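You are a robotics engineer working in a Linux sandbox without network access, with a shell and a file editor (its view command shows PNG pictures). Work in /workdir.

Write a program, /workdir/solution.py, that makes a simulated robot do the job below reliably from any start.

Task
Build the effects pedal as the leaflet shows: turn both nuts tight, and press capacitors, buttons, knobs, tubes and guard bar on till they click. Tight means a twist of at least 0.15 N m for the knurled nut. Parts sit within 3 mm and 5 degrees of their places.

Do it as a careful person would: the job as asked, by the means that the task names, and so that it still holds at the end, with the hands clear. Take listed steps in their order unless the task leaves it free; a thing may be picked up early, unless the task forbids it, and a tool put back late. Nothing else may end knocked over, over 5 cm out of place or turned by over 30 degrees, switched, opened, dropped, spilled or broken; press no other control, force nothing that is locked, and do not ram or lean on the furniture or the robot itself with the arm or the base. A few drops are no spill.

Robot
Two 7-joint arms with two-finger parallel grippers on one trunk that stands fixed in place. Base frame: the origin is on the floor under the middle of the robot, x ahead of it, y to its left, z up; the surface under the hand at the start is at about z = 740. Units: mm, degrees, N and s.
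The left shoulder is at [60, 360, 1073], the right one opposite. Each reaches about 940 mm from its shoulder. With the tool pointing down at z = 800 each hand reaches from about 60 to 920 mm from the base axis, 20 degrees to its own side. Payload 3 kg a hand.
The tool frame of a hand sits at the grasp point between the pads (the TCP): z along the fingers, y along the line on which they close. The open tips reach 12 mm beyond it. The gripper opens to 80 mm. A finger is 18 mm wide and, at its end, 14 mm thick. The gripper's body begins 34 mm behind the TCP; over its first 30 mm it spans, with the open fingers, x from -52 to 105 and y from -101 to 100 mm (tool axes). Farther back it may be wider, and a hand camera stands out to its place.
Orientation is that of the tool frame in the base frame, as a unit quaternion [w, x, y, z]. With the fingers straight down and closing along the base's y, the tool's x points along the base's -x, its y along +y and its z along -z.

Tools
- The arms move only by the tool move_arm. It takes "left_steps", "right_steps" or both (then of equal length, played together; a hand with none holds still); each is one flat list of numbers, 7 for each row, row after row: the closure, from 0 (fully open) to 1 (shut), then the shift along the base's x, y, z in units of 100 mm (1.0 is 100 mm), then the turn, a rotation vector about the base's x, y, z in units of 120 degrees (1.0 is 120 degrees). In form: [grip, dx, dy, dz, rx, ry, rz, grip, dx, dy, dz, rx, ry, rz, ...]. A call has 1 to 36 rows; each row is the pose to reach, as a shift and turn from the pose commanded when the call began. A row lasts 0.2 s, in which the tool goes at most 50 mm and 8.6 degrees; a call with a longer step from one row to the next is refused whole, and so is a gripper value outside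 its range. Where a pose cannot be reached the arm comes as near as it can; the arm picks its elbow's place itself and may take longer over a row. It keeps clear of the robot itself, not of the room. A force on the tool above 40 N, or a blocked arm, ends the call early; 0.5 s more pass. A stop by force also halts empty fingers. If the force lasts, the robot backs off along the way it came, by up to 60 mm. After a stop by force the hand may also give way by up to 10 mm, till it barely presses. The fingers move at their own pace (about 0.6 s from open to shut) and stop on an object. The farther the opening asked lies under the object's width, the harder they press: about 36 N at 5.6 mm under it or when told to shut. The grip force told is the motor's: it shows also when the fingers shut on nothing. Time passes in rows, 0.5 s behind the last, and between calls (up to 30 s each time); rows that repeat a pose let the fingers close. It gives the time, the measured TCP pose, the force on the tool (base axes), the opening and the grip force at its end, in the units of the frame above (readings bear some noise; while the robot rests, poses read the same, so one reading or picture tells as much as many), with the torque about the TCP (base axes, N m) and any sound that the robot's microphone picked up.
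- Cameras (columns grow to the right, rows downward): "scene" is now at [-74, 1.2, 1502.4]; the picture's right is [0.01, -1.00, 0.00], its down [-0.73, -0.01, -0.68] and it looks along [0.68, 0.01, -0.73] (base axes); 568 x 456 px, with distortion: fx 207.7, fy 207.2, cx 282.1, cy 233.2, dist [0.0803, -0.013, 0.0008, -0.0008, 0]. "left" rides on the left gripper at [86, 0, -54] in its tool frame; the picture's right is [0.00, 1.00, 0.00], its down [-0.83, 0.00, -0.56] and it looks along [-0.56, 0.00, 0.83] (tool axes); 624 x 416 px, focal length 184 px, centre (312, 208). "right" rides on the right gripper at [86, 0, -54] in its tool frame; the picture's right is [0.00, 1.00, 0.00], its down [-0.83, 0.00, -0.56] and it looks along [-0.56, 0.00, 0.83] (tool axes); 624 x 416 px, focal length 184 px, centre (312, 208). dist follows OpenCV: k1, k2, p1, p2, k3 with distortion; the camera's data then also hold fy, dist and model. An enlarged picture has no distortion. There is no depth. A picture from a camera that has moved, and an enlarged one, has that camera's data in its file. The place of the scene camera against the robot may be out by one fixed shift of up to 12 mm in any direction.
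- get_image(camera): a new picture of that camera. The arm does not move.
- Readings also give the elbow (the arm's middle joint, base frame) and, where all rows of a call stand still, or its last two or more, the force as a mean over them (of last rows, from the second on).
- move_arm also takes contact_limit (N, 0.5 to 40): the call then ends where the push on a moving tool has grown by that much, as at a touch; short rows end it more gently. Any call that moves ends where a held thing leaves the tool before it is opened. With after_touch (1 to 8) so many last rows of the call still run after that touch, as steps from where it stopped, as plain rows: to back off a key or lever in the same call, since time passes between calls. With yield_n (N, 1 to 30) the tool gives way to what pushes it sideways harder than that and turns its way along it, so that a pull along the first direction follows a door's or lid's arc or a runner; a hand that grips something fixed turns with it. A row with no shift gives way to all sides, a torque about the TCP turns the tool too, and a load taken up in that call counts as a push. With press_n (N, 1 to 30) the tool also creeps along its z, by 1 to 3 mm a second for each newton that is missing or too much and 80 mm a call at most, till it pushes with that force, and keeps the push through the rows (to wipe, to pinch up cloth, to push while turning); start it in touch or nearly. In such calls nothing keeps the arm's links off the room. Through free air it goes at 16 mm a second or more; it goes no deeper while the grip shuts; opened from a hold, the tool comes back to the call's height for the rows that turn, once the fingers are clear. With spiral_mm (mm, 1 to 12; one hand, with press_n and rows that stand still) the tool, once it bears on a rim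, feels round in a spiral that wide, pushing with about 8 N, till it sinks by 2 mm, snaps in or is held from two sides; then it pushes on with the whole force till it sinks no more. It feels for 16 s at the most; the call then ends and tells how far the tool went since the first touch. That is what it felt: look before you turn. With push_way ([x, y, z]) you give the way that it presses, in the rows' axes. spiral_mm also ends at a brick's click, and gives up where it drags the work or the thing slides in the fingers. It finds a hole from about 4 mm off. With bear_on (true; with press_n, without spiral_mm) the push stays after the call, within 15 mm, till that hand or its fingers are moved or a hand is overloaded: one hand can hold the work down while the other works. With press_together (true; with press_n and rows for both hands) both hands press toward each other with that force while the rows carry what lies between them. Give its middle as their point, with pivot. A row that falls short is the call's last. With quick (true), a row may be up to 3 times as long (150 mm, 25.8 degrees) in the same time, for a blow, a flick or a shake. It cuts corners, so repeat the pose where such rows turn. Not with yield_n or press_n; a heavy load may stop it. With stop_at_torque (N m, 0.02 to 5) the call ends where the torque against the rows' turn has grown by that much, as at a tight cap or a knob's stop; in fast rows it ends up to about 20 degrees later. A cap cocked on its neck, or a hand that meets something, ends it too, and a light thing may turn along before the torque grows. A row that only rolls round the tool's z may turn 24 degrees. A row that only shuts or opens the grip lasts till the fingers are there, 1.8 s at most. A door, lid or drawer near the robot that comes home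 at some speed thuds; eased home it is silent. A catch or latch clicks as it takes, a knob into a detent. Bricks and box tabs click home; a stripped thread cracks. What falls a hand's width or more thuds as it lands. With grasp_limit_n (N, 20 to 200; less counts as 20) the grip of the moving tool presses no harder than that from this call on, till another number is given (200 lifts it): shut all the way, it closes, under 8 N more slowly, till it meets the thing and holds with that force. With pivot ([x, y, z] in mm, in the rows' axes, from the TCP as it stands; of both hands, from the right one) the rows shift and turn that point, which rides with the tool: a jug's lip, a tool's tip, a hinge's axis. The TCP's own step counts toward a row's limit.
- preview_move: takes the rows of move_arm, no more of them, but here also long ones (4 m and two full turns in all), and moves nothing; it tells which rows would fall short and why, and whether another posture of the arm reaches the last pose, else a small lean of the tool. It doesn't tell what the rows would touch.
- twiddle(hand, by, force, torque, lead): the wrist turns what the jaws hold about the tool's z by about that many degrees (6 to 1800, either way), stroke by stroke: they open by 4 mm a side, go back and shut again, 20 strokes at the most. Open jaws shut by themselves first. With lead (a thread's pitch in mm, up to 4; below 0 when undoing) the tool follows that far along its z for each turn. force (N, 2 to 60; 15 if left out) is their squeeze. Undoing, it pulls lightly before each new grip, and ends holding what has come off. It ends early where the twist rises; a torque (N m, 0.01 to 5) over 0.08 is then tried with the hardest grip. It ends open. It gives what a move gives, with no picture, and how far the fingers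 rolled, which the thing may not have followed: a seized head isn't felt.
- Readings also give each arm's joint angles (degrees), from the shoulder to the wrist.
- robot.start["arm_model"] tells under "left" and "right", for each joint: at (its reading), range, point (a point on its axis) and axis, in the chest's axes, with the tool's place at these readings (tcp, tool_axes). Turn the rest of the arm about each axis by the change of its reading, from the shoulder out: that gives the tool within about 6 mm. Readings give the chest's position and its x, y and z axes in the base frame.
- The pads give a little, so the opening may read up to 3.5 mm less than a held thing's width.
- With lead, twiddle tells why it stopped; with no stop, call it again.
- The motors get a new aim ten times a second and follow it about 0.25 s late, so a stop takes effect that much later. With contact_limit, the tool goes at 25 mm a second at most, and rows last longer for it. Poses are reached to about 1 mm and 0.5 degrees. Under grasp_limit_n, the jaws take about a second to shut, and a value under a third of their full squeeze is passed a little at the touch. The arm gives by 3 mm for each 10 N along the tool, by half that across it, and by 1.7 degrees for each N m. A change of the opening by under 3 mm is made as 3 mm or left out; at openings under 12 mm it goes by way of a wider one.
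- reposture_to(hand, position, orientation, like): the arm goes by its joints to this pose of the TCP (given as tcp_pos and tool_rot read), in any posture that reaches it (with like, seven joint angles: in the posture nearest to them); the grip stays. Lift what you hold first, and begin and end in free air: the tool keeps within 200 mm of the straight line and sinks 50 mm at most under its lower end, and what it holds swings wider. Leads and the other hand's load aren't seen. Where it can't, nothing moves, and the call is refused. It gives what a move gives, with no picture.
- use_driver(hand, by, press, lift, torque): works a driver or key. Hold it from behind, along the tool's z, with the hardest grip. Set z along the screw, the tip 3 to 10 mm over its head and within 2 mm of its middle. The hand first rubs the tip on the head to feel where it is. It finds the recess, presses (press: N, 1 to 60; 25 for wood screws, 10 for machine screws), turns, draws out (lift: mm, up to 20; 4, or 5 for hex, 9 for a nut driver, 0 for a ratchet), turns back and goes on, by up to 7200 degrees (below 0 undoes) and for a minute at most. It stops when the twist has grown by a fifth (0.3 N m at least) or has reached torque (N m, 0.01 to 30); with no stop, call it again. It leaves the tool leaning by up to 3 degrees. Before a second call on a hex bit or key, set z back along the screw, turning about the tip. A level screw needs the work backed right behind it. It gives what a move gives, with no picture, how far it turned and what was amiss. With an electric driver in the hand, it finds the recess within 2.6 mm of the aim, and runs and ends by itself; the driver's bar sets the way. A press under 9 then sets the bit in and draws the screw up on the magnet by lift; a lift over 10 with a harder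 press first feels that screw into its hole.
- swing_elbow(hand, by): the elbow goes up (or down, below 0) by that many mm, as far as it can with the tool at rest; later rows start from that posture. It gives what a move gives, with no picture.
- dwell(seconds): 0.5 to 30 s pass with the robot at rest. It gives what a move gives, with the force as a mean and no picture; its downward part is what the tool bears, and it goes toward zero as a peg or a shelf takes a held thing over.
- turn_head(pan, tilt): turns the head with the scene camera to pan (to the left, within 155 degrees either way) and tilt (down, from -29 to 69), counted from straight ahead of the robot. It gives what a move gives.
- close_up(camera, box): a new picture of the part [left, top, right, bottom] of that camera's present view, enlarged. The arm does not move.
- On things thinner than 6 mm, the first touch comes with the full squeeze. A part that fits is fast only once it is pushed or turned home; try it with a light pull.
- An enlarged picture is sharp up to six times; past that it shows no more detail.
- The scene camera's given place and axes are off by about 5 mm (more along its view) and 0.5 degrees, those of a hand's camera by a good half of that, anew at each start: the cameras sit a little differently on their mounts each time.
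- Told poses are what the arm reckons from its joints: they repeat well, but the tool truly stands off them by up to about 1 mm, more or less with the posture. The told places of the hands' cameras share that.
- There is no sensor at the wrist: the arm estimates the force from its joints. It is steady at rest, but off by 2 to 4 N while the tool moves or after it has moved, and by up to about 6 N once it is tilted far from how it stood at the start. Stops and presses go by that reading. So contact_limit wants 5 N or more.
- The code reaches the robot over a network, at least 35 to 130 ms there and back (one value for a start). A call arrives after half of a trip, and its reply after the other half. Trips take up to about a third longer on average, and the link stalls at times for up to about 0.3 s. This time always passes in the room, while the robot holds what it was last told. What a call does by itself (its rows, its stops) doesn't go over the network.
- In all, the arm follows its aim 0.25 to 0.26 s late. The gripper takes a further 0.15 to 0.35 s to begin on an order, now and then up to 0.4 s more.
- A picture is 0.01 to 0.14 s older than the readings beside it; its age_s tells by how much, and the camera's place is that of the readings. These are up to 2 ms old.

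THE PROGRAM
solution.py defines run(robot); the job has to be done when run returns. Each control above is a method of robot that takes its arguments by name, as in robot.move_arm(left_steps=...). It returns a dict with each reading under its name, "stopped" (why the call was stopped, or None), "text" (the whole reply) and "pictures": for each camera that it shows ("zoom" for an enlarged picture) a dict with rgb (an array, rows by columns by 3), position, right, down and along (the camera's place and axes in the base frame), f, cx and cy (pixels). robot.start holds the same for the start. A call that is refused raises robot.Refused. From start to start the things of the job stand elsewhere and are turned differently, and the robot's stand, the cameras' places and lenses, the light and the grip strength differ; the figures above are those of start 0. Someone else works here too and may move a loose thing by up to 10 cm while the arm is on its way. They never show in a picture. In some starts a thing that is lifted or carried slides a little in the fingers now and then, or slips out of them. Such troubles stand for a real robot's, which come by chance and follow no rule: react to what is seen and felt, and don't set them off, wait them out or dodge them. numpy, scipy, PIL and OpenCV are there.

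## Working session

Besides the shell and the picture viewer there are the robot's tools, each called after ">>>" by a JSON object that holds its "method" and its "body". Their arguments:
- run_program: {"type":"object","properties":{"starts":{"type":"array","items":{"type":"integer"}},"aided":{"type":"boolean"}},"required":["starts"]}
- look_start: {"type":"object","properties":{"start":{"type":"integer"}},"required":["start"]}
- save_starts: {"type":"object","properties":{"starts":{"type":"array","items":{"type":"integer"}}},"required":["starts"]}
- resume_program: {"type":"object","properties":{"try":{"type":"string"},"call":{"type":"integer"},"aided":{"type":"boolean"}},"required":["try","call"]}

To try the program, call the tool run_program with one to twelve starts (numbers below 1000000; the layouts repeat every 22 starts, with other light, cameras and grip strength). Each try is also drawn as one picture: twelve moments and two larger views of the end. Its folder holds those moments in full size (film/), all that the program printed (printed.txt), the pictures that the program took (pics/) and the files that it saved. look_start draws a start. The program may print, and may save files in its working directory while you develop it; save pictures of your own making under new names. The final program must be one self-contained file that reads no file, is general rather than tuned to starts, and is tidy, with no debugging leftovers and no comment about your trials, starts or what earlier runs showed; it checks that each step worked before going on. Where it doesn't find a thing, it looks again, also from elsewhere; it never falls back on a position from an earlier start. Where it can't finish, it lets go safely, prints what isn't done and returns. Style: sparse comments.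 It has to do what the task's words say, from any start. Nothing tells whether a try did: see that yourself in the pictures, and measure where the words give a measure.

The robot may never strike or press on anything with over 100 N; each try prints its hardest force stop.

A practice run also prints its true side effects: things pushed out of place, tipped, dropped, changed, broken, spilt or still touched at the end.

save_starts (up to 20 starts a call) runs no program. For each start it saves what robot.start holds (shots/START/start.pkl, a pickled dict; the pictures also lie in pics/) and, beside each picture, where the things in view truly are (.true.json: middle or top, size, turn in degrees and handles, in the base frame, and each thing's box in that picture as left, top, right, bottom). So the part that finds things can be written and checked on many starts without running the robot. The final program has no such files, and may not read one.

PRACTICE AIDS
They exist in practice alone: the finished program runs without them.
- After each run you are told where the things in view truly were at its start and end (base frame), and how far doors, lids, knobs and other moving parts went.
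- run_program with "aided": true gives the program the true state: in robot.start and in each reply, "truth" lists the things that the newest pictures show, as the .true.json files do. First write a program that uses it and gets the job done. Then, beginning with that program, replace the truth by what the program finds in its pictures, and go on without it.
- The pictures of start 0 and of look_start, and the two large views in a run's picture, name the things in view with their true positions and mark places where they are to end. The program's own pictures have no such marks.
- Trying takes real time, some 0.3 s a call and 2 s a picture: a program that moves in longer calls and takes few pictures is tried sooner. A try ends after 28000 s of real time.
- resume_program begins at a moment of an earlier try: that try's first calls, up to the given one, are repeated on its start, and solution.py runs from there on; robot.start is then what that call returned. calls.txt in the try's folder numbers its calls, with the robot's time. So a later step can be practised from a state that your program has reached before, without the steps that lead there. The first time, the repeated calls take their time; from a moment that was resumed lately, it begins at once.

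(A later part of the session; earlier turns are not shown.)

```bash
cd /workdir; cat src/50_plans.py src/60_moves.py; cat dev/r12.py; cat dev/x_lie.py
```

```text
# ---------------------------------------------------------------- grasps and plans

HOVER = 42
AWKWARD = 14


class Grasp:
    """The tool's pose in a part's frame, the part's width between the pads, and which way is up in that frame.
    Tipped is how the tool leans when it lets go, if the part is to topple then."""

    def __init__(self, hold, width, cost, gaps=(10, 5), up=Z):
        self.hold, self.width, self.cost, self.gaps, self.up = hold, width, cost, gaps, up
        self.tipped, self.in_holes = None, False
        self.least = width - 4.5

    def way_out(self, tool):
        return -tool.axis if self.in_holes else rise(tool)


class Seat:
    """A part's place on its host. The part first meets the host at entry above that place, and is past every rim at play.
    It finds its way in from up to catch aside. The camera takes it for farther off in the hand than it is, by bias."""

    def __init__(self, kind, host, place, entry, play, catch=1.2, bias=0.7):
        self.kind, self.host, self.place = kind, host, Pose(place)
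        self.entry, self.play, self.catch, self.bias = entry, play, catch, bias
        self.snaps = kind not in (BOARD, TRANSFORMER, COVER, NUT)
        self.thing, self.done, self.tries = None, False, 0


def leaflet_steps():
    steps = [(BOARD, BASE, [(26, 0, 18.4)], 9, 1.6, 1.2, 0),
             (TRANSFORMER, BASE, [(-34, 0, 23.5)], 7, 2.7, 1.2, 0),
             (CAPACITOR, BOARD, [(14, 53 * s, 12) for s in SIDES], 5, 2.9, 0.6, 1.1),
             (COVER, BASE, [(0, 0, 6.3)], 62, 2.7, 1.2, 0),
             (NUT, BASE, [(*at, 52.8) for at in SWITCHES], 20, 8.5),
             (BUTTON, BASE, [(*at, 68.5) for at in SWITCHES], 7, 4),
             (CREAM_KNOB, BOARD, [(-19, 44, 40)], 11, 4.5),
             (YELLOW_KNOB, BOARD, [(-19, 0, 40)], 11, 4.5),
             (TEAL_KNOB, BOARD, [(-19, -44, 40)], 11, 4.5),
             (TUBE, BOARD, [(14, 24 * s, 42) for s in SIDES], 15, 3.5),
             (BAR, COVER, [(40, 0, 78)], 8, 4.2, 2.4, 0)]
    return [Seat(kind, host, place, *fit) for kind, host, places, *fit in steps for place in places]


def pad_reach(R, direction):
    """How far the pads stand out from the TCP in a direction."""
    P = finger_points(0)
    return float(((P[P[:, 2] > -8] * vec(1, 0, 1)) @ R.T @ direction).max())


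def from_above(point, width, yaw, lean, cost, gaps=(10, 5)):
    """A grasp from a part's top whose lowest pad corner is level with the point."""
    R = turn(Z, yaw) @ turn(Y, lean) @ DOWN
    return Grasp(Pose(vec(*point) + pad_reach(R, -Z) * Z, R), width, cost + abs(lean) / 10, gaps)


def from_side(kind, R, cost, offset=(0, 0, 0)):
    """A grasp of a round part that lies with its x down. One that is askew may turn the part square."""
    along, length, diameter = abs(R[2, 1]), 2 * kind.half + 3 * (kind is TUBE), 2 * kind.radius
    across = np.sqrt(1 - min(along, 1) ** 2)
    width = (diameter + 2 * PAD * along) / across if kind is TUBE and along < 0.9 else length * along + diameter * across
    grasp = Grasp(Pose(vec(*offset) + (kind.radius - 1.6 - pad_reach(R, X)) * X, R), width, cost, up=-X)
    if min(along, across) > 0.1:
        grasp.least = min(length, diameter) - 4.5
    return grasp


def by_rods(places, leans):
    """Grasps of the bar as it lies with its x down, at places given as y, z and yaw."""
    return [Grasp(Pose(vec(depth - pad_reach(R, X), y, z), R), 8, abs(lean) / 8 + (7 - depth) / 2, (16, 8), -X)
            for y, z, yaw in places for lean in leans for depth in (7, 4.5, 2.6)
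            for R in [turn(X, yaw) @ SIDEWAYS @ turn(Y, lean)]]


def through_holes(yaw, lean):
    """The cover, by the web between the holes for the tubes."""
    R = turn(Z, yaw) @ turn(Y, lean) @ DOWN
    grasp = Grasp(Pose(vec(40, 0, 40.5) - 6 * R[:, 2], R), 30, abs(lean) / 4, [4])
    grasp.in_holes = True
    return grasp


SIDEWAYS = np.array([-Z, Y, X]).T


def over_bar(lean, cost):
    R = turn(Y, lean) @ downward(90)
    grasp = Grasp(Pose(19 * Z - 3 * R[:, 2], R), 8, cost, [14])
    grasp.tipped = turn(X, 30 if R[0, 2] > 0 else -30)
    return grasp


@cache
def taking_grasps(kind):
    """For the top of a part that the other hand holds out."""
    if kind is BAR:
        return seating_grasps(kind)[:3]
    return [from_above((0, 0, 1), 2 * kind.radius, 0, lean, 0) for lean in ([0] if kind is NUT else [0, 10, 20])]


@cache
def giving_grasps(kind):
    """For the lower half of a lying part."""
    if kind is BAR:
        return by_rods([(58 * s, -8, 0) for s in SIDES], (0, -12, 12))
    return [from_side(kind, R, lean / 8, (0, 0, -1 - pad_reach(R, Z)))
            for lean in (0, 12) for R in [SIDEWAYS @ turn(Y, -lean)]]


@cache
def seating_grasps(kind):
    leans = (0, -10, 10, -20, 20, -30, 30)
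    if kind is BOARD:
        return [from_above((14, 0, 8.5), 70, yaw, lean, 0) for yaw in (0, 180) for lean in leans]
    if kind is COVER:
        return [through_holes(180, lean) for lean in (0, -8, 8, -16, 16)]
    if kind is TRANSFORMER:
        return [from_above((0, 0, z), width, yaw, lean, z / 4) for width, yaw in ((30, 90), (40, 0))
                for z in (0, 3, 5) for lean in leans]
    if kind is BAR:
        return [over_bar(lean, abs(lean) / 10) for lean in leans]
    feet = {CAPACITOR: (7.5, 11), NUT: (1.6, 3), BUTTON: (2.5, 5), TUBE: [28]}.get(kind, (3, 6))
    return [from_above((0, 0, foot - kind.half), 2 * kind.radius, 0, lean, (foot - feet[0]) / 3)
            for foot in feet for lean in ([0] if kind is NUT else leans)]


@cache
def pressing_grasps(kind):
    """The shut fingertips on a part's top."""
    top = kind.points[:, 2].max() + 1.5
    return [from_above((0, 0, top), 0, 90, lean, 0, [0]) for lean in (0, -10, 10, -20, 20, -30, 30)]


@cache
def fetching_grasps(kind):
    """Every grasp that serves to carry a part elsewhere."""
    leans, offsets = (0, -12, 12, -24, 24, -34, 34, -44, 44), (0, -5, 5)
    if kind is TRANSFORMER:
        return [from_above(x * heading(yaw) + z * Z, width, yaw, lean, (z + 6 + abs(x)) / 3)
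                for width, yaw in ((30, 90), (40, 0)) for z in (-6, 0, 4) for lean in leans for x in offsets]
    if kind is COVER:
        return seating_grasps(kind) + [through_holes(0, lean) for lean in (0, -8, 8)]
    if kind is BAR:
        places = [(58 * s, -8, yaw) for s in SIDES for yaw in (0, 180)] + list(grid((0, -32, 32), [19], (90, 270)))
        return [over_bar(lean, 6 - abs(lean) / 10) for lean in (-42, -30, -18, 18, 30, 42)] + by_rods(places, leans)
    if not kind.round:
        return seating_grasps(kind)
    upright = [from_above((x, 0, foot - kind.half), 2 * kind.radius, 0, lean, (foot + abs(x)) / 3)
               for foot in (1.6, kind.half) for lean in leans for x in offsets]
    if kind is TUBE:
        sides = [(0, 0, offsets + (-12, 12)), (90, 3, [0])]
        sides += [(s * a, 2 + a / 15, (0, -7, 7)) for a in (15, 30, 45) for s in SIDES]
    else:
        sides = [(0, 0, offsets), (90, 1, offsets)] + [(a, 6 - abs(wrap(a - 45, 90)) / 10, [0]) for a in range(0, 180, 15) if a % 90]
    return upright + [from_side(kind, R, cost + abs(lean) / 10 + abs(x) / 3 + high / 2,
                                vec(-high, 0, x + 1.5) if kind is TUBE else turn(X, yaw) @ vec(-high, 0, x))
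                      for side, cost, xs in sides for yaw in (side, side + 180) for lean in leans
                      for x in xs for high in (0, 2.5) for R in [turn(X, yaw) @ SIDEWAYS @ turn(Y, lean)]]


@cache
def righting_grasps(kind):
    """For a part that stands on a wrong face. Taken well aslant, it can be toppled onto the next one."""
    if kind is TRANSFORMER:
        faces = [(turn(axis, a), yaw + b, height, width, 12) for axis, yaw, height, width in ((Y, 0, 15, 40), (X, 90, 20, 30))
                 for a in (-90, 90) for b in (0, 180)]
    else:
        faces = [(turn(X, 180), 0, kind.half, 2 * kind.radius, kind.radius)]
    grasps = []
    for up, yaw, height, width, thickness in faces:
        for lean in (44, 0, 20, -20):
            aside = max(0, 12 - thickness) * (lean > 40)
            grasp = from_above(aside * heading(yaw) + (max(-height, height - 22) + 1.6) * Z, width, yaw, lean, 8 * (lean < 40))
            grasp.hold, grasp.up = Pose(R=up.T) @ grasp.hold, up[2]
            grasp.tipped = turn(Y, -27) if lean > 40 else None
            grasps.append(grasp)
    return grasps


def upset(thing):
    z = thing.pose.axis[2]
    return z < -0.6 if thing.kind.round else thing.kind is TRANSFORMER and z < 0.6


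def alike(kind, pose):
    """The poses that a part of this kind can't be told from."""
    if kind.round and abs(pose.axis[2]) < 0.95:
        pose = Pose(pose.p, pose.R @ turn(Z, bearing(-pose.R[2])))
    step = 15 if kind.round else 180 if kind in (TRANSFORMER, BAR) else 360
    return [pose @ Pose(R=turn(Z, yaw)) for yaw in range(0, 360, step)]


def rise(tool):
    """The steepest way up between the pads."""
    return unit(Z - tool.R[:, 1] * tool.R[2, 1])


def room(bench, tool, opening, ignore=(), own=None):
    """By how much the hand is clearer of everything than it has to be, in mm."""
    fingers, body = tool @ finger_points(round(opening)), tool @ BODY
    return min(4 * (bench.over_floor(fingers).min() - 0.8), bench.clearance(fingers, (own, *ignore)).min() - 1.2,
               bench.over_floor(body).min() - 4, bench.clearance(body, ignore).min() - 4)


def finger_room(bench, tool):
    """The same for fingers that open or shut there."""
    return min(room(bench, tool, opening) for opening in (0, 27, 54, 80))


def access(bench, tool, grasp, gaps, ignore=(), own=None):
    """The cost and the opening of coming down to a grasp."""
    best = np.inf, None
    for k, gap in enumerate(gaps):
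        least = room(bench, tool, grasp.width + gap, ignore, own)
        for height, extra in ((0, 0), (8, gap), (20, gap), (HOVER, gap)):
            if least > 0:
                least = min(least, room(bench, tool.shifted(height * grasp.way_out(tool)), grasp.width + extra, ignore, own))
        if least > 0:
            best = min(best, (k + 3 * ramp(least, 3, 0), grasp.width + gap))
    return best


class Reach:
    """A way for an arm to have a part in a grasp."""

    def __init__(self, cost, arm, grasp, pose, opening=None):
        self.cost, self.arm, self.grasp, self.pose, self.opening = cost, arm, grasp, pose, opening
        self.tool = pose @ grasp.hold


def best_reach(bench, choices, poses, gaps=None, ignore=(), own=None):
    """The cheapest reach among (arm, grasp, further cost) choices and the part's poses, or None."""
    options = [Reach(cost + arm.strain(pose @ grasp.hold), arm, grasp, pose)
               for arm, grasp, cost in choices for pose in poses if pose.R[2] @ grasp.hold.axis < -0.6]
    best = None
    for option in sorted(options, key=lambda o: o.cost):
        if option.cost >= (best.cost if best else np.inf):
            break
        cost, option.opening = access(bench, option.tool, option.grasp, gaps or option.grasp.gaps, ignore, own)
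        option.cost += cost + option.arm.dread(option.tool)
        if own and np.isfinite(cost):
            eye = option.tool.shifted(HOVER * rise(option.tool)) @ EYE
            option.cost += 6 * bench.screened(option.pose @ own.kind.points, eye, [own])
        if option.cost < (best.cost if best else np.inf):
            best = option
    return best


class Planner:
    """Finds ways from where a part lies to one of some open seats."""

    def __init__(self, bench, arms, thing, seats):
        self.bench, self.arms, self.thing, self.seats = bench, arms, thing, seats
        self.kind, self.known = thing.kind, {}

    def seating(self, arm, grasp):
        if (arm, grasp) not in self.known:
            poses = [pose for seat in self.seats for pose in alike(self.kind, seat)]
            ignore = [self.thing] + self.bench.of(BOARD) * (self.kind is COVER)
            self.known[arm, grasp] = best_reach(self.bench, [(arm, grasp, grasp.cost)], poses, [4.4], ignore)
        return self.known[arm, grasp]

    def taking(self, arm):
        """The best grasp in which to take the part from the other hand, and its cost.
        Where none gets it to a seat, it can still be stood on the mat and picked anew."""
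        detour = np.inf if self.kind in (TUBE, BAR) else AWKWARD
        return min(((grasp, reach.cost if (reach := self.seating(arm, grasp)) else detour + grasp.cost)
                    for grasp in taking_grasps(self.kind)), key=lambda option: option[1])

    def lying(self, pose):
        return (self.kind.round or self.kind is BAR) and abs(pose.axis[2]) < 0.6

    def pick(self, pose):
        """The pick from which the part gets to a seat without being put down."""
        if self.kind is TRANSFORMER and pose.axis[2] < 0:
            pose = flipped(pose)
        if self.lying(pose):
            choices = [(giver, grasp, grasp.cost + self.taking(taker)[1])
                       for giver, taker in (self.arms, self.arms[::-1]) for grasp in giving_grasps(self.kind)]
        else:
            choices = [(arm, grasp, seating.cost) for arm in self.arms for grasp in seating_grasps(self.kind)
                       if (seating := self.seating(arm, grasp))]
        return best_reach(self.bench, choices, alike(self.kind, pose), own=self.thing)


def fetching(bench, arms, thing):
    grasps = (righting_grasps if upset(thing) else fetching_grasps)(thing.kind)
    choices = [(arm, grasp, grasp.cost) for arm in arms for grasp in grasps]
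    return best_reach(bench, choices, alike(thing.kind, thing.pose), own=thing)


def free_spots(bench, thing):
    """Points on bare mat with room for the thing, those that both arms reach well first."""
    bare = cv2.distanceTransform(np.pad(bench.bare, 1).astype(np.uint8), cv2.DIST_L2, 3)[1:-1, 1:-1] * CELL
    P, bare = bench.cells[::10, ::10].reshape(-1, 3), bare[::10, ::10].ravel()
    radius = thing.kind.size * (0.5 if thing.kind.big else 1)
    spare = np.minimum(bare - 0.6 * radius, bench.clearance(P + 8 * Z, [thing], 120) - radius)
    cost = np.hypot(0.7 * (P[:, 0] - 540), P[:, 1]) / 50 + 5 * ramp(spare, 35, 5)
    spots = []
    for k in np.argsort(cost):
        if spare[k] > 5 and all(norm(P[k] - p) > 40 for p in spots):
            spots.append(P[k])
    return spots


def putting(bench, arm, grasp, thing, onward=None):
    """Where the arm can put down a part that it has in a grasp; best where onward(pose) finds a cheap next pick."""
    kind, found, topples = thing.kind, [], grasp.tipped is not None
    held = grasp.tipped @ DOWN @ grasp.hold.R.T if topples else swing(grasp.up, Z)
    flat, height = resting(kind, held)
    lift = 1.5 - (np.vstack([kind.points, grasp.hold @ finger_points(round(grasp.width) + 8)]) @ held[2]).min()
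    for k, spot in enumerate(free_spots(bench, thing)[:25]):
        for yaw in range(0, 360, 45):
            rest = Pose(spot + height * Z, turn(Z, yaw) @ flat)
            there = Pose(spot + lift * Z, turn(Z, yaw) @ held) if topples else rest
            if bench.clearance(rest @ kind.points, [thing]).min() > 4:
                reach = best_reach(bench, [(arm, grasp, k / 3)], [there], [4 if grasp.in_holes else 6], [thing])
                following = reach and (onward(rest) if onward else reach)
                if following:
                    reach.cost += following.cost
                    found.append(reach)
        if len(found) > 5:
            break
    return min(found, key=lambda reach: reach.cost, default=None)


# ---------------------------------------------------------------- getting about

TABLE = 740


class Mover:
    """Takes the hands through free air."""

    def __init__(self, robot):
        self.rig = Rig(robot)
        self.arms = self.rig.arms
        self.bench = Bench(vec(600, 0, TABLE + TRAY))

    def leeway(self, arm, tool):
        """By how much the hand and its load would be clear of the bench and the other hand."""
        bench, other = self.bench, self.rig.other(arm)
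        opening = arm.width if arm.load else arm.opening
        P = tool @ np.vstack([BODY, finger_points(round(opening))])
        least = room(bench, tool, opening, [arm.load])
        if arm.load:
            load = tool @ arm.in_hand @ arm.load.kind.points
            least = min(least, bench.over_floor(load).min(), bench.clearance(load, [arm.load]).min())
            P = np.vstack([P, load])
        if norm(other.pose.p - tool.p) < 420:
            P = other.pose.inv @ P
            least = min(least, *(solid.distance(P).min() - 10 for solid in hand_solids(other.width) + wrist_solids()))
        return least

    def routes(self, arm, goal):
        start, level = arm.pose, self.bench.level
        yield [goal]
        for back in (0, 70, 150):
            for height in (0, 120, 170, 240):
                top = max(start.p[2], goal.p[2], level + height)
                a, b = (Pose((*pose.p[:2], top), pose.R) for pose in (start, goal))
                yield [a, b, goal] if not back else [a, a.shifted(-back * X), b.shifted(-back * X), b, goal]
                if back:
                    yield [a, arm.between(a, b, [0.5])[0].shifted(back * (X if a.p[0] + b.p[0] < 800 else -X)), b, goal]

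    def route(self, arm, goal):
        enough = min(14, self.leeway(arm, arm.pose) - 0.5, self.leeway(arm, goal) - 0.5)
        best = -np.inf, None
        for stops in self.routes(arm, goal):
            least, path = np.inf, arm.path(stops, 14)
            for pose in path:
                ends = min(norm(pose.p - arm.pose.p), norm(pose.p - goal.p))
                least = min(least, self.leeway(arm, pose) - max(enough, min(ends / 5, 14)),
                            (arm.slack(pose) + 5) / 5, (520 - arm.slack(pose)) / 5)
                if least <= best[0]:
                    break
            best = max(best, (least, stops), key=lambda option: option[0])
            if least >= 0:
                break
        if best[0] < 0: log('tight route', best[0], enough)  #DEV
        return best[1]

    def reached(self, arm, goal):
        if arm.move(*self.route(arm, goal), step=32 if arm.load else 45):
            return True
        if "force" in (self.rig.state["stopped"] or ""):
            raise Lost(f"the {arm.name} hand met something on its way")
        return norm(arm.pose.p - goal.p) < 30 and arm.move(goal, step=20)

    def free_fingers(self, arm):
        """Lifts an empty hand, its fingers still, till they have room to open or shut."""
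        opening, arm.opening = arm.opening, arm.width
        poses = [arm.pose.shifted(height * rise(arm.pose)) for height in range(0, 100, 15)]
        pose = next((pose for pose in poses if finger_room(self.bench, pose) > 3), poses[0])
        if pose is not poses[0]:
            arm.move(pose, step=15)
        arm.opening = opening

    def travel(self, arm, goal):
        if not arm.load and abs(arm.opening - arm.width) > 3:
            self.free_fingers(arm)
        if self.reached(arm, goal):
            return
        if abs(arm.wound) > 150:
            arm.move(arm.pose @ Pose(R=turn(Z, 25 * np.sign(arm.wound))))
        if arm.twisted:
            self.park(arm)
        if self.reached(arm, goal):
            return
        arm.failures.append(goal)
        raise Trouble(f"the {arm.name} arm did not get to its place")

    def park(self, arm):
        if not arm.parked:
            goal = Pose((550, arm.side * 560, self.bench.level + 220), downward(0))
            arm.move(*self.route(arm, goal))
            if arm.twisted and norm(arm.pose.p - goal.p) < 150:
                arm.untwist()
                arm.move(goal)
            arm.parked = norm(arm.pose.p - goal.p) < 50

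    def go(self, arm, goal):
        self.park(self.rig.other(arm))
        self.travel(arm, goal)

    def vantage(self, points, distance, sides=None, own=(), arms=None):
        """An arm and a pose from which its camera sees the points well; from one of some sides, if they are given."""
        centre, options = points.mean(0), []
        for arm in arms or self.arms:
            for side in range(0, 360, 20):
                off = min((abs(wrap(side - wanted)) for wanted in sides), default=0) if sides else 0
                for slope, scale in grid((42, 55, 70), (1, 1.25, 1.6)):
                    eye = centre + scale * distance * turn(heading(side - 90), slope) @ heading(side)
                    for lean in (0, 15):
                        R = turn(heading(side + 90), lean) @ downward(side + 180)
                        tool = Pose(eye - R @ EYE, R)
                        cost = (arm.strain(tool) + off / 12 + 4 * (scale - 1) + abs(slope - (45 if sides else 58)) / 14
                                + 1.5 * arm.parked + norm(tool.p - arm.pose.p) / 400 + lean / 15)
                        options.append((cost, arm, tool, eye))
        best = np.inf, None, None
        for cost, arm, tool, eye in sorted(options, key=lambda option: option[0]):
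            if cost >= best[0]:
                break
            if not arm.load and finger_room(self.bench, tool) > 12:
                cost += 12 * self.bench.screened(points, eye, own) + 2 * arm.dread(tool)
                best = min(best, (cost, arm, tool), key=lambda option: option[0])
        if not best[1]:
            raise Trouble("no place to look from")
        return best[1:]

    def view(self, points, distance, margin, sides=None, own=(), arms=None):
        arm, tool = self.vantage(points, distance, sides, own, arms)
        arm.opening = 80
        self.go(arm, tool)
        return arm.look(points, margin)
from lib import *
data=pickle.load(open('/tmp/bars.pkl','rb'))
shifts=level_shifts(7,0.25)
def score(p,ih,mode):
    pose=p.tool@ih; eye=pose.inv@p.camera.p; c=vec(0,58*np.sign(eye[1]),-29)
    ring=rim(1,0,ANY,n=48)[:,0]
    ring=ring[~hidden(c+4.9*ring,eye,BAR.solids[:3],0)]
    def at(r): return pose@(c+shifts[:,None]+r*ring)
    if mode==0:
        def g(r): return ramp(p.tint(at(r))[...,0],0.55,0.25)
        return (g(4.8)-g(6.2)/2-g(3.2)/2).mean(1)
    def g(r): return p.sample(p.project(at(r)),p.greyness)[...,0]/100
    if mode==1: return (g(4.8)-g(6.3)/2-g(3.2)/2).mean(1)
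    if mode==2: return ((g(4.4)+g(5.1))/2-g(6.3)/3-g(3.2)*2/3).mean(1)
for (f,i),(_,j) in zip(data[::2],data[1::2]):
    L=load('/workdir/runs/'+f[f.index('02'):]); p=L[j]; ih=p.load[1]; s=f'{f[f.index("02"):]:12s}'
    for mode in (0,1,2):
        sc=score(p,ih,mode); b=shifts[sc.argmax()]; second=sc[np.linalg.norm(shifts-b,axis=1)>1.5].max()
        s+=f' | {b[0]:5.2f} {b[1]:5.2f} q{sc.max():.2f}/{second:.2f}'
    t=[t for t in p.truth if 'guard' in t['name']][0]; pose=p.tool@ih
    print(s,'true',(pose.inv@t['centre']+9*Z).round(1),t['tilt'])
def tb():
    ts = {t['name']: t for t in DEV['truth'] or []}
    b, c = ts.get('guard bar'), ts.get('pedal cover')
    if b and c: log('   TB', np.array(b['centre']) - c['centre'] - vec(40, 0, 49), 'tilt', b['tilt'], 'yaw', b['yaw'] - c['yaw'], {k: v for k, v in b.items() if k in ('size', 'up', 'axes', 'top')})
_play = Arm.play
def play(self, poses, **o):
    r = _play(self, poses, **o)
    if self.load and self.load.kind is BAR and self.in_hand.R[2, 2] < -0.6: tb()
    return r
Arm.play = play
def work(self):
    self.persist(self.set_up, None, 3)
    self.persist(lambda: self.advance(COVER), COVER, 4)
    bar = self.loose(BAR)[0]
    def topple():
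        self.inspect(bar); self.carry(bar)
    self.persist(topple, BAR, 1)
    self.persist(lambda: self.advance(BAR), BAR, 3)
Job.work = work
```

```bash
cd /workdir; grep -a "NOT DONE\|PRESS HOME" runs/02[0-3]*/printed.txt | cut -c1-170; cd dev; python r12.py | cut -c1-14,62-130; sed -n 1,400p ../src/40_sight.py | grep -n "def " 
```

```text
020_start10  |5 | -0.75  0.50 q0.37/0.32 true [ 0.7 -0.3  0.1] 0
020_start12  |4 |  0.50  0.75 q0.71/0.23 true [0.3 0.7 0.3] 0
020_start14  |4 |  0.50  0.75 q0.70/0.33 true [ 0.5 -0.   0.1] 1
020_start16  |9 |  0.75  0.50 q0.66/0.21 true [0.5 0.3 0.1] 1
020_start7   |4 |  1.00  0.75 q0.68/0.23 true [ 0.2  0.6 -0.1] 1
021_start22  |5 |  0.00  0.50 q0.70/0.36 true [0.5 1.5 0.9] 1
021_start23  |9 | -0.50  0.50 q0.68/0.33 true [ 0.  -0.3  0. ] 0
021_start24  |7 |  0.50  1.25 q0.67/0.22 true [-0.1  0.3  0.3] 1
021_start25  |9 | -0.25  0.00 q0.71/0.32 true [-1.   0.2 -0.1] 0
021_start26  |9 |  0.75  0.75 q0.75/0.33 true [0.5 0.7 0.5] 1
021_start27  |9 |  0.50  0.75 q0.70/0.20 true [ 0.6 -0.2  0.1] 1
021_start28  |5 |  0.25  1.25 q0.56/0.37 true [ 0.3  0.3 -0.7] 0
021_start29  |2 | -0.25  0.25 q0.65/0.32 true [-0.5 -0.4 -0. ] 0
021_start30  |4 |  0.00  0.75 q0.68/0.27 true [-0.4 -0.5  0.3] 0
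021_start31  |5 |  0.50  0.75 q0.70/0.29 true [ 1.  -0.1 -0.2] 1
021_start32  |0 |  0.75  0.50 q0.71/0.33 true [ 0.5  0.5 -0. ] 1
021_start32  |3 |  0.25  2.00 q0.73/0.24 true [ 1.5 -0.6  6.9] 1
021_start33  |4 | -0.25  1.25 q0.68/0.29 true [-0.8  0.4 -0.3] 1
022_start34  |2 |  0.25  0.50 q0.68/0.35 true [-0.3  0.8  0.2] 0
022_start35  |9 |  0.25  0.50 q0.60/0.19 true [ 0.7 -0.6  0.4] 0
022_start36  |5 | -1.00 -1.75 q0.65/0.21 true [-1.1 -2.2 -1.7] 2
022_start37  |2 |  0.50  0.75 q0.69/0.25 true [ 0.1 -0.4 -0.2] 1
022_start38  |6 | -0.50  0.50 q0.64/0.30 true [-0.4 -0.5 -1. ] 1
022_start39  |8 |  0.50  0.50 q0.56/0.21 true [-0.  0. -1.] 0
022_start41  |1 |  0.75  0.75 q0.61/0.28 true [ 0.3 -0.3  0.5] 0
022_start42  |3 | -0.25  0.75 q0.73/0.44 true [ 0.3 -0.2  0.9] 0
022_start43  |6 |  0.25  1.00 q0.70/0.41 true [0.4 0.9 0.1] 1
022_start54  |1 |  1.75 -1.00 q0.54/0.47 true [ 1.  -1.7 -0.4] 2
022_start76  |8 |  1.50 -2.00 q0.67/0.16 true [ 0.  -1.9 -0.3] 1
023_start10  |6 |  0.25  0.25 q0.68/0.39 true [ 1.  -0.3  1. ] 1
023_start10  |2 |  4.00 -0.25 q0.65/0.32 true [ 2.8 -0.5  1.8] 4
023_start14  |3 |  3.25  1.50 q0.59/0.25 true [ 1.3 -0.1 -0.5] 5
023_start2   |4 |  0.75 -0.25 q0.67/0.18 true [ 0.2 -1.  -0.4] 2
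023_start5   |6 |  0.00 -1.00 q0.69/0.36 true [ 0.2 -0.9 -0.5] 1
11:    def __init__(self, kind, pose, score=1.0):
18:    def pose(self):
22:    def pose(self, pose):
27:    def sure(self):
30:    def distance(self, P):
33:    def overlaps(self, other):
41:    def __init__(self, middle):
48:    def of(self, kind):
51:    def with_things(self, things):
56:    def inside(self, P):
60:    def floor(self, P, overhang=0):
63:    def support(self, p):
72:    def over_floor(self, P):
76:    def clearance(self, P, ignore=(), limit=20):
87:    def screened(self, P, eye, own):
92:    def rectangle(self, mask):
101:    def __init__(self, pictures, bench, height=10, on=None):
117:    def slid(self, P, z):
121:    def blank(self, thing):
129:    def peaks(self, cue, radius, count):
139:    def sightings(self, kind, count):
155:def agreement(kind, pose, pictures):
172:def rated(kind, fit, pictures):
181:def best(things):
185:def tilts(pose, degrees):
189:def locate(kind, point, pictures, bench, radius):
202:def flipped(pose):
206:def resting(kind, R):
215:def at_rest(kind, pose, bench):
220:def lies_flat(thing, bench, degrees=3):
224:def refine(thing, pictures, bench, radius=8):
228:    def fitted(pose, spread, reaches=(2.5, 1.5, 0.9, 0.6)):
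251:def tube_marks(pose, picture):
256:    def patch(r, lo, hi):
259:    def banding(light):
267:def right_way_round(thing, pictures):
281:def top_marks(thing, picture):
299:def aligned(kind, pose, reference):
308:def mat_tint(picture, P):
315:def patches(mask, least):
321:def find_mat(bench, views):
333:def find_leaflet(bench, pictures):
340:def find_holders(bench, views):
351:def stood(stand):
356:def holds_bar(stand, pictures):
361:def take_stock(bench, views, wanted):
364:    def admit(found):
375:    def seek(kind):
```

```bash
cd /workdir; cat tr.py sl.sh build.py; ls runs/022_start36 | head; grep -a "NOT DONE\|PRESS HOME" runs/02[0-3]*/log.txt | cut -c1-170; cat src/40_sight.py
```

```text
import sys,glob,re
for d in sorted(glob.glob(f'/workdir/runs/{sys.argv[1]}_start*'),key=lambda d:int(d.split('start')[1])):
    out=[]; n=0; pecks={}; kind=None
    for i,l in enumerate(open(d+'/log.txt',errors='ignore')):
        m=re.match(r'\s*\.(\d+) ',l)
        if m:
            n=int(m[1])
            if 'passed its limit' in l: out.append(f'{i+1}:FORCE')
            if 'thud' in l: out.append(f'{i+1}:thud')
            continue
        if l.startswith('lower'):
            k=l.split()[1][:3]; pecks.setdefault(k,[0]); pecks[k][-1]+=1
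        if l.startswith('DONE') and l.split()[1][:3] in pecks: pecks[l.split()[1][:3]].append(0)
        if re.match('TROUBLE|BUG|NOT DONE|RETRY|SLID|tight|PRESS HOME|CLEAR|CARRY|refused',l): out.append(f'{i+1}:'+re.sub(r'\s+',' ',l.strip().replace('TROUBLE the ','!'))[:(22 if l.startswith(('CARRY','CLEAR')) else 52)].split('(')[0])
    print(d.split('/')[-1],'pecks',' '.join(k+':'+','.join(map(str,v[:-1] or v)) for k,v in pecks.items() if max(v)>1)); print('    ',' | '.join(out))
#!/bin/bash
# run start from to
sed -n "$3,$4p" /workdir/runs/$1_start$2/log.txt | grep -av "^stock" | sed -E 's/stopped in row ([0-9]+) \(\w+ hand\): the force on the tool changed.*/STOP/; s/; the commanded pose.*//; s/ \(the readings.*//; s/ +/ /g; s/, /,/g; s/.contact_limit.: 7/cl/' | cut -c1-${5:-170}
import sys,glob,re
final='--final' in sys.argv
extra=[a for a in sys.argv[1:] if a.endswith('.py')]
out=''
for f in sorted(glob.glob('/workdir/src/*.py')):
    if final and 'dev' in f: continue
    out+=open(f).read()
for f in extra: out+='\n'+open(f).read()
if final: out=''.join(l for l in out.splitlines(True) if '#DEV' not in l)
else: out+="\nDEV['live']=True\n"
compile(out,'solution.py','exec')
open('/workdir/solution.py','w').write(out); print(len(out.splitlines()),'lines')
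bench.pkl
calls.txt
film
film.png
index.pkl
log.txt
pics
printed.txt
solution.py
runs/021_start27/log.txt:NOT DONE circuit board TRUE d [ 1.3 -1.1 25.1] tilt 11 yaw -90.0 t 115.3
runs/021_start31/log.txt:NOT DONE tube TRUE d [ 3.3 -9.2  1.1] tilt 148 yaw -159.0 t 1480.8
runs/021_start31/log.txt:PRESS HOME [ 0.6 -0.1 -5.5] False
runs/021_start31/log.txt:NOT DONE tube TRUE d [ 3.4 -9.5  1.6] tilt 148 yaw -159.0 t 1506.3
runs/021_start31/log.txt:NOT DONE tube TRUE d [-2.6  8.5 -3. ] tilt 83 yaw -153.0 t 1570.2
runs/022_start35/log.txt:NOT DONE nut TRUE d [-0.  -0.6 -0.5] tilt 0 yaw -63.0 t 1058.8
runs/022_start36/log.txt:NOT DONE guard bar TRUE d [ 63.5   2.  -79.7] tilt 92 yaw 92.0 t 1580.0
runs/022_start36/log.txt:PRESS HOME [ 0.2 -0.3 -8. ] False
runs/022_start36/log.txt:NOT DONE guard bar TRUE d [ 63.1   1.9 -79.8] tilt 92 yaw 92.0 t 1608.1
runs/022_start54/log.txt:NOT DONE nut TRUE d [-0.5 -0.2 -0.1] tilt 0 yaw 148.0 t 956.1
runs/022_start54/log.txt:NOT DONE guard bar TRUE d [ 89.4 -10.8 -79.7] tilt 92 yaw -102.0 t 1897.3
runs/022_start54/log.txt:PRESS HOME [ 0.4  0.3 -7.8] False
runs/022_start54/log.txt:NOT DONE guard bar TRUE d [ 89.7 -10.9 -79.6] tilt 92 yaw -102.0 t 1920.7
runs/022_start76/log.txt:NOT DONE guard bar TRUE d [ 93.7   6.6 -79.8] tilt 90 yaw -87.0 t 1577.1
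runs/022_start76/log.txt:PRESS HOME [-0.4  0.3 -5.5] False
runs/022_start76/log.txt:NOT DONE guard bar TRUE d [ 93.6   6.6 -79.9] tilt 90 yaw -87.0 t 1597.9
runs/023_start10/log.txt:NOT DONE guard bar TRUE d [ 82.5   7.1 -72.6] tilt 90 yaw -77.0 t 338.0
runs/023_start10/log.txt:PRESS HOME [ 0.2 -0.3 -5.6] False
runs/023_start10/log.txt:NOT DONE guard bar TRUE d [ 82.5   6.9 -72.7] tilt 90 yaw -77.0 t 359.4


# ---------------------------------------------------------------- finding things

TRAY = 9
CELL = 1.5
FAINT, SURE = 0.4, 0.58


class Thing:
    def __init__(self, kind, pose, score=1.0):
        self.kind, self.pose, self.score = kind, pose, score
        self.fixed = kind.name in ("base", "stand", "leaflet", "holder")
        self.inspected = self.carried = self.cleared = False
        self.setbacks = 0

    @property
    def pose(self):
        return self._pose

    @pose.setter
    def pose(self, pose):
        self._pose, self.points = pose, pose @ self.kind.points
        self.bounds = self.points.min(0), self.points.max(0)

    @property
    def sure(self):
        return self.fixed or self.score > SURE

    def distance(self, P):
        return self.kind.distance(self.pose.inv @ P)

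    def overlaps(self, other):
        return (norm(self.pose.p - other.pose.p) < self.kind.size + other.kind.size and
                min(other.distance(np.vstack([self.points, self.pose.p])).min(), self.distance(other.points).min()) < -3)


class Bench:
    """The mat on its tray, the table around it, and what is known to be on them."""

    def __init__(self, middle):
        self.level, self.middle, self.things, self.mistakes = middle[2], middle, [], []
        self.mat, self.half, self.front = Pose(middle), vec(400, 500), -np.inf
        xs, ys = np.arange(-250, 235, CELL), np.arange(-460, 460, CELL)
        self.cells = middle + grid(xs, ys, [0]).reshape(len(xs), len(ys), 3)
        self.bare = np.zeros(self.cells.shape[:2], bool)

    def of(self, kind):
        return [thing for thing in self.things if thing.kind is kind]

    def with_things(self, things):
        bench = copy(self)
        bench.things = list(things)
        return bench

    def inside(self, P):
        """How far within the tray's border."""
        return (self.half - abs((self.mat.inv @ P)[..., :2])).min(-1)

    def floor(self, P, overhang=0):
        return self.level - TRAY * (self.inside(P) < -overhang)

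    def support(self, p):
        """The height of the surface under a point."""
        heights = [self.floor(p, 4)]
        for thing in self.things:
            deck, q = thing.kind.deck, thing.pose.inv @ p
            if deck and q[2] > deck.hi[2] and (abs(q[:2]) < deck.hi[:2]).all():
                heights.append((thing.pose @ vec(*q[:2], deck.hi[2]))[2])
        return max(heights)

    def over_floor(self, P):
        above = P[:, 2] - self.level
        return np.minimum(above + TRAY, np.maximum(above, -self.inside(P)))

    def clearance(self, P, ignore=(), limit=20):
        """The distance of each point from the nearest thing, up to the limit."""
        gap, lo, hi = np.full(len(P), float(limit)), P.min(0) - limit, P.max(0) + limit
        for thing in self.things:
            low, high = thing.bounds
            if thing not in ignore and (low < hi).all() and (high > lo).all():
                near = ((P > low - limit) & (P < high + limit)).all(1)
                if near.any():
                    gap[near] = np.minimum(gap[near], thing.distance(P[near]))
        return gap

    def screened(self, P, eye, own):
        """The share of the points that large things hide from the eye."""
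        near = [t for t in self.things if t.kind.big and t not in own and norm(t.pose.p - P[0]) < 300]
        return float(hidden(P, eye, [Placed(solid, t.pose) for t in near for solid in t.kind.opaque], 0).mean())

    def rectangle(self, mask):
        """The pose and half sizes of the smallest rectangle around the cells."""
        centre, size, degrees = cv2.minAreaRect((self.cells[mask] - self.middle)[:, :2].astype(np.float32))
        return Pose(self.middle + vec(*centre, 0), turn(Z, degrees)), vec(*size) / 2


class View:
    """Pictures from one camera position, laid out on the bench's cells at a height over the mat or over a thing's deck."""

    def __init__(self, pictures, bench, height=10, on=None):
        self.pictures, self.bench, self.eye = pictures, bench, pictures[0].camera.p
        self.ground = (on.pose @ on.kind.deck.hi)[2] if on else bench.level
        self.P = P = bench.cells + (self.ground - bench.level + height) * Z
        self.tints, self.source = np.zeros(P.shape, np.float32), np.full(P.shape[:2], -1)
        best = np.zeros(P.shape[:2])
        if on:
            best[(abs((bench.of(BASE)[0].pose.inv @ P)[..., :2]) > BASE.deck.hi[:2] + 10).any(-1)] = np.inf
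        for k, picture in enumerate(pictures):
            uv = picture.project(P)
            merit = np.minimum(np.minimum(uv, vec(picture.width, picture.height) - uv).min(-1), 60) * picture.f
            take = merit > best
            take[take] = picture.shows(P[take])
            self.tints[take], self.source[take], best[take] = picture.tint(P[take]), k, merit[take]
        self.free = (self.source >= 0).astype(np.uint8)

    def slid(self, P, z):
        """The points, moved along their lines of sight to a level."""
        return self.eye + (P - self.eye) * (z - self.eye[2]) / np.minimum(P[..., 2:] - self.eye[2], -40)

    def blank(self, thing):
        for P in (thing.pose @ solid.points for solid in thing.kind.solids):
            if self.ground == self.bench.level or P[:, 2].max() > self.ground + 1:
                cells = (self.slid(P, self.P[0, 0, 2]) - self.P[0, 0]) / CELL
                hull = cv2.convexHull(np.round(cells[:, 1::-1]).astype(np.int32))
                cv2.fillConvexPoly(self.free, hull, 0)
                cv2.polylines(self.free, [hull], True, 0, 3)

    def peaks(self, cue, radius, count):
        """The cells around which a patch of the cue stands out most."""
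        cue = (cue * self.free).astype(np.float32)
        narrow, wide = (cv2.GaussianBlur(cue, (0, 0), k * radius / CELL) for k in (0.7, 1.6))
        response, found = (narrow - 0.8 * wide) * (self.source >= 0), []
        while len(found) < count and response.max() > 0.035:
            found.append(np.unravel_index(response.argmax(), response.shape))
            cv2.circle(response, (int(found[-1][1]), int(found[-1][0])), int(1.8 * radius / CELL), 0, -1)
        return found

    def sightings(self, kind, count):
        within = self.bench.inside(self.P) > {STAND: 14, BAR: -50}.get(kind, -np.inf)
        cue = kind.cue(self.tints) * within * (self.P[..., 0] > self.bench.front + 8)
        height = {COVER: 30, TRANSFORMER: 20}.get(kind, 10)
        radius = {BAR: 66, TUBE: 16}.get(kind, 30 if kind.patch > 30 else 10)
        found = []
        for cell in self.peaks(cue, kind.patch, count):
            point = self.slid(self.P[cell], self.ground + self.bench.floor(self.P[cell]) - self.bench.level + height)
            around = point + 0.6 * kind.size * grid((-1, 0, 1), (-1, 0, 1), [0])
            shown = [p for p in self.pictures if p.shows(around).any()] if kind.big else []
            thing = locate(kind, point, shown or [self.pictures[self.source[cell]]], self.bench, radius)
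            thing.score *= 1 - 0.4 * ramp(-self.bench.inside(thing.pose.p), 50, 110)
            found.append(thing)
        return [thing for thing in found if thing.pose.p[0] > self.bench.front]


def agreement(kind, pose, pictures):
    """How much more the part's place than its surroundings has the part's colour."""
    inside, outside = [], []
    for picture in pictures:
        spots = pose @ kind.spots
        halo = pose.p + (kind.size + 5) * rim(1, 0, ANY)[:, 0] @ swing(Z, picture.camera.p - pose.p).T
        if kind is BAR:
            halo = pose @ np.vstack([kind.spots * vec(1, 1 + 0.2 * s, 1) + 12 * s * Z for s in SIDES])
        spots, halo = spots[picture.shows(spots)], halo[picture.shows(halo)]
        for P, rates in ((spots, inside), (halo, outside)):
            tints = picture.tint(P)
            if len(halo) > 4:
                tints[:, 2] = picture.light(P) - np.median(picture.light(halo))
            rates += list(kind.cue(tints))
    return np.mean(inside or [0]) - (2 if kind is BAR else 0 if kind.big else 1) * np.mean(outside or [0])


def rated(kind, fit, pictures):
    """The fitted thing with a score. Shiny parts mirror their neighbours, so from close by their edges count most."""
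    tint = ramp(agreement(kind, fit.pose, pictures), 0.05, 0.7 if kind is STAND else 0.5)
    shiny = kind is BAR or kind in (TUBE, NUT) and pictures[0].scale(fit.pose.p) > 3.5
    least = 0.7 if shiny else 0.3
    edges = ramp(fit.seen, 0.15, 0.55) * {TUBE: fit.quality / 0.75, BAR: 2 * fit.quality - 0.35}.get(kind, fit.quality)
    return Thing(kind, fit.pose, float((least + (1 - least) * tint) * edges))


def best(things):
    return max(things, key=lambda thing: thing.score)


def tilts(pose, degrees):
    return [pose.nudged(np.r_[0, 0, 0, degrees * heading(a)]) for a in range(0, 360, 60)]


def locate(kind, point, pictures, bench, radius):
    """The thing that best explains the pictures, lying at rest within the radius of the point."""
    step = 5 if kind.patch > 30 else 4 if kind is BAR else 2
    poses = [Pose((*point[:2], bench.support(point) + height), R) for R, height in kind.rests]
    if kind is STAND:
        poses = [pose.shifted(58 * s * pose.R[:, 1]) for pose in poses for s in SIDES]
    poses = sweep(kind, poses, pictures, level_shifts(radius, step), step)
    upright = [pose for pose in poses[3:] if kind.round and pose.axis[2] > 0.9]
    spread = (6, 6, 4, 5, 5, 5) if kind is BOARD else (6, 6, 1, 1, 1, 5) if kind.big else (4, 4, 1.5, 8, 8, 8)
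    reaches = (6, 4, 3, 2, 1.2) if step > 2 else (2.5, 1.5, 1)
    return best(rated(kind, Fit(kind, pose, pictures, spread, reaches), pictures) for pose in poses[:3] + upright)


def flipped(pose):
    return pose @ Pose(R=turn(X, 180))


def resting(kind, R):
    """The nearest attitude in which the part lies flat, and the height of its origin then."""
    ups = [(s * rest[2], height) for rest, height in kind.rests for s in SIDES]
    if kind.round:
        ups = [(np.sign(R[2, 2]) * Z, kind.half), (unit(R[2] * vec(1, 1, 0)), kind.radius)]
    up, height = max(ups, key=lambda rest: R[2] @ rest[0])
    return swing(R @ up, Z) @ R, height


def at_rest(kind, pose, bench):
    R, height = resting(kind, pose.R)
    return Pose((*pose.p[:2], bench.support(pose.p) + height), R)


def lies_flat(thing, bench, degrees=3):
    return norm(thing.pose.gap(at_rest(thing.kind, thing.pose, bench))[3:]) < degrees


def refine(thing, pictures, bench, radius=8):
    """The thing as close pictures show it: flat on the bench, unless a tilt explains them clearly better."""
    kind = thing.kind

    def fitted(pose, spread, reaches=(2.5, 1.5, 0.9, 0.6)):
        return rated(kind, Fit(kind, pose, pictures, spread, (*reaches, 0.8, 0.6)), pictures)

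    free, level = (5, 5, 5, 15, 15, 15), (4, 4, 0.4, 1, 1, 8)
    starts = sweep(kind, [thing.pose], pictures, level_shifts(radius, 2), 2)
    if thing.inspected:
        spread = (3, 3, 0.5, 1, 1, 3) if lies_flat(thing, bench) else (3, 3, 1.5, 3, 3, 3)
        return best(fitted(pose, spread) for pose in [thing.pose] + starts)
    if not kind.big:
        starts.append(locate(kind, thing.pose.p, pictures, bench, radius).pose)
    loose = best(fitted(pose, free) for pose in starts)
    if kind is BAR:
        loose = best([loose] + [fitted(pose, free, (12, 8, 5, 3, 2, 1.2)) for pose in starts + tilts(starts[0], 10)])
    if kind is BOARD:
        return loose
    flat = best(fitted(at_rest(kind, pose, bench), level) for pose in starts + [loose.pose])
    others = [t for t in bench.things if norm(t.pose.p - thing.pose.p) > 5]
    propped = abs(bench.inside(flat.pose.p)) < kind.size or any(t.distance(flat.points).min() < 1 for t in others)
    if not kind.big and (propped or flat.score < 0.6):
        loose = best([loose] + [fitted(pose, free, (3, 2, 1.3, 0.9)) for pose in tilts(loose.pose, 22)])
    return loose if loose.score > flat.score + (0.04 if propped and not lies_flat(loose, bench, 6) else 0.2) else flat


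def tube_marks(pose, picture):
    """The higher, the better a light cap at the pose's top and a dark band between pins at its foot match the picture."""
    out = unit((pose.inv @ picture.camera.p) * vec(1, 1, 0))
    around = vec(*[turn(Z, a) @ out for a in range(-48, 49, 3)])

    def patch(r, lo, hi):
        return picture.light(pose @ (r * around + np.arange(lo, hi + 0.1, 0.5)[:, None, None] * Z))

    def banding(light):
        return abs(light[3:] - light[:-3]).mean()

    cap, band, pins = patch(7.5, 17, 25), patch(6.4, -22.5, -19.5), [patch(6, -18, -15), patch(6, -26.5, -24)]
    return (cap.mean() - 2.6 * band.mean() + 0.8 * sum(light.mean() for light in pins)
            + 2 * (banding(patch(6.2, -25, -17)) - banding(cap)))


def right_way_round(thing, pictures):
    """The part's pose with z toward its top, and how clearly the pictures tell the ends apart."""
    poses = thing.pose, flipped(thing.pose)
    if thing.kind is TUBE:
        fits = [Fit(TUBE, pose, pictures, (4, 4, 0.4, 1, 1, 4), (2.5, 1.5, 0.9, 0.6)) for pose in poses]
        scores = [sum(6 * fit.quality + tube_marks(fit.pose, picture) for picture in pictures) for fit in fits]
        poses, marks = (thing.pose, fits[1].pose), (scores[0] - scores[1]) / 4
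    elif thing.kind in (NUT, TRANSFORMER):
        marks = np.sign(thing.pose.axis[2])
    else:
        marks = sum(top_marks(thing, picture) for picture in pictures) if thing.kind.round else 1
    return poses[int(marks < 0)], abs(marks)


def top_marks(thing, picture):
    """Above zero if the end that the picture shows says that the part's z points to its top.
    A capacitor's foot is blue; that of a button or knob has a hole, which doesn't show in deep shade."""
    kind, pose = thing.kind, thing.pose
    end = np.sign((picture.camera.p - pose.p) @ pose.axis)
    inner, outer = (pose @ np.concatenate([rim(0.36 * kind.radius + s * d, end * kind.half, ANY, n=48)[:, 0]
                                           for d in (1, 1.6, 2.2)]) for s in SIDES)
    facing = end * unit(picture.camera.p - inner[0]) @ pose.axis
    if picture.shows(inner).mean() < 0.9:
        return 0.0
    if kind is CAPACITOR:
        foot, lit = kind.cue(picture.tint(inner)).mean(), 1
    else:
        light = picture.light(outer).mean()
        foot, lit = ramp(light - picture.light(inner).mean(), 0.1, 0.28), ramp(light, 1.7, 2.6)
    return float(end * ramp(facing, 0.15, 0.45) * ((1 - foot) * lit - foot))


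def aligned(kind, pose, reference):
    """Of the poses that look like this one, the nearest to the reference."""
    if kind.round:
        sign = 1 if kind is TUBE else np.sign(pose.axis @ reference.axis)
        return Pose(pose.p, swing(reference.axis, sign * pose.axis) @ reference.R)
    axes = [X, Y, Z] if kind is TRANSFORMER else [Z] if kind in (STAND, BAR) else []
    return min([pose] + [pose @ Pose(R=turn(axis, 180)) for axis in axes], key=lambda p: norm(p.gap(reference)[3:]))


def mat_tint(picture, P):
    """The mat is the bluest large area on the table."""
    tints = picture.tint(P[picture.shows(P)]) + picture.mount.cast
    blue = tints[:, 1] - tints[:, 0]
    return np.median(tints[blue > np.percentile(blue, 80) - 0.12], 0) * vec(1, 1, 0)


def patches(mask, least):
    """The connected patches of a mask that cover at least so many square mm."""
    n, labels, stats, _ = cv2.connectedComponentsWithStats(mask.astype(np.uint8))
    return [labels == k for k in range(1, n) if stats[k, cv2.CC_STAT_AREA] * CELL ** 2 >= least]


def find_mat(bench, views):
    """Takes the mat's place, and that of the table's front edge, from views."""
    wood = np.any([(wooden(view.tints) > 0.4) & (view.free > 0) for view in views], 0)
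    bench.front = bench.cells[np.argmax(wood.mean(1) > 0.35), 0, 0]
    plain = np.any([(like(view.tints, 0, 0, 0.11) > 0.4) & (view.free > 0) for view in views], 0)
    pieces = patches(cv2.morphologyEx(plain.astype(np.uint8), cv2.MORPH_OPEN, np.ones((5, 5))), 8000)
    if pieces:
        bench.mat, half = bench.rectangle(np.any(pieces, 0))
        bench.half, bench.bare = half + 3.5, np.any(pieces, 0)
        bench.front = min(bench.front, bench.cells[bench.bare][:, 0].min())


def find_leaflet(bench, pictures):
    poses = [Pose(bench.middle + vec(220, 0, -TRAY), R) for R, _ in LEAFLET.rests]
    pose = sweep(LEAFLET, poses, pictures, grid(np.arange(-72, 73, 8), np.arange(-200, 201, 10), [0]), 8)[0]
    fit = Fit(LEAFLET, pose, pictures, (20, 20, 0.5, 0.1, 0.1, 5), (14, 10, 7, 5))
    return Thing(LEAFLET, fit.pose if fit.quality > 0.4 else Pose(bench.middle + vec(180, 0, -TRAY)), fit.quality)


def find_holders(bench, views):
    """The wooden rails and rings on the mat, as blocks to keep clear of."""
    wood = np.any([(wooden(view.tints) > 0.4) & (view.free > 0) for view in views], 0) & (bench.inside(bench.cells) > 14)
    holders = []
    for patch in patches(cv2.morphologyEx(wood.astype(np.uint8), cv2.MORPH_OPEN, np.ones((2, 2))), 90):
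        pose, (a, b) = bench.rectangle(patch)
        solid = Post(max(a, b), (0, 12)) if min(a, b) > 0.8 * max(a, b) else Box((-a, a), (-b, b), (0, 9))
        holders.append(Thing(Kind("holder", [solid], None, None, [], 0, np.hypot(a, b) + 6, []), pose))
    return holders


def stood(stand):
    """The bar's pose in its stand."""
    return stand.pose.shifted(43 * Z)


def holds_bar(stand, pictures):
    fit = Fit(BAR, stood(stand), pictures, (1, 1, 1, 1, 1, 1))
    return fit.quality > 0.5 and fit.seen > 0.5


def take_stock(bench, views, wanted):
    """Adds the things that the views show to the bench, up to the wanted number of each kind.
    Those seen but faintly so far have to give way to better ones."""
    def admit(found):
        for thing in sorted(found, key=lambda t: -t.score):
            mistaken = any(kind is thing.kind and norm(p - thing.pose.p) < 8 for kind, p in bench.mistakes)
            solid = [t for t in bench.things if t.kind.cue and (t.kind, thing.kind) != (STAND, BAR)]
            if (thing.score > FAINT and len(bench.of(thing.kind)) < wanted[thing.kind] and not mistaken
                    and not any(thing.overlaps(t) for t in solid)):
                for new in [thing] + [Thing(BAR, stood(thing))] * (thing.kind is STAND):
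                    bench.things.append(new)
                    for view in views:
                        view.blank(new)

    def seek(kind):
        lacking = wanted[kind] - len(bench.of(kind))
        if lacking <= 0:
            return []
        found = [thing for view in views for thing in view.sightings(kind, 2 if kind.patch > 30 else lacking + 3)]
        return found + [thing for thing in faint if thing.kind is kind]

    faint = [thing for thing in bench.things if not thing.sure]
    bench.things = [thing for thing in bench.things if thing.sure]
    for view in views:
        for thing in bench.things:
            view.blank(thing)
    if BAR in wanted:
        admit(Thing(BAR, stood(stand)) for stand in bench.of(STAND) if any(holds_bar(stand, v.pictures) for v in views))
    for kind in wanted:
        if kind.size > 25 and not kind.round and kind is not BAR:
            admit(seek(kind))
    admit([thing for kind in wanted if kind.round and kind not in (NUT, CREAM_KNOB) for thing in seek(kind)])
    admit([thing for kind in wanted if kind in (NUT, CREAM_KNOB) for thing in seek(kind)])
    if BAR in wanted:
        admit(seek(BAR))
```

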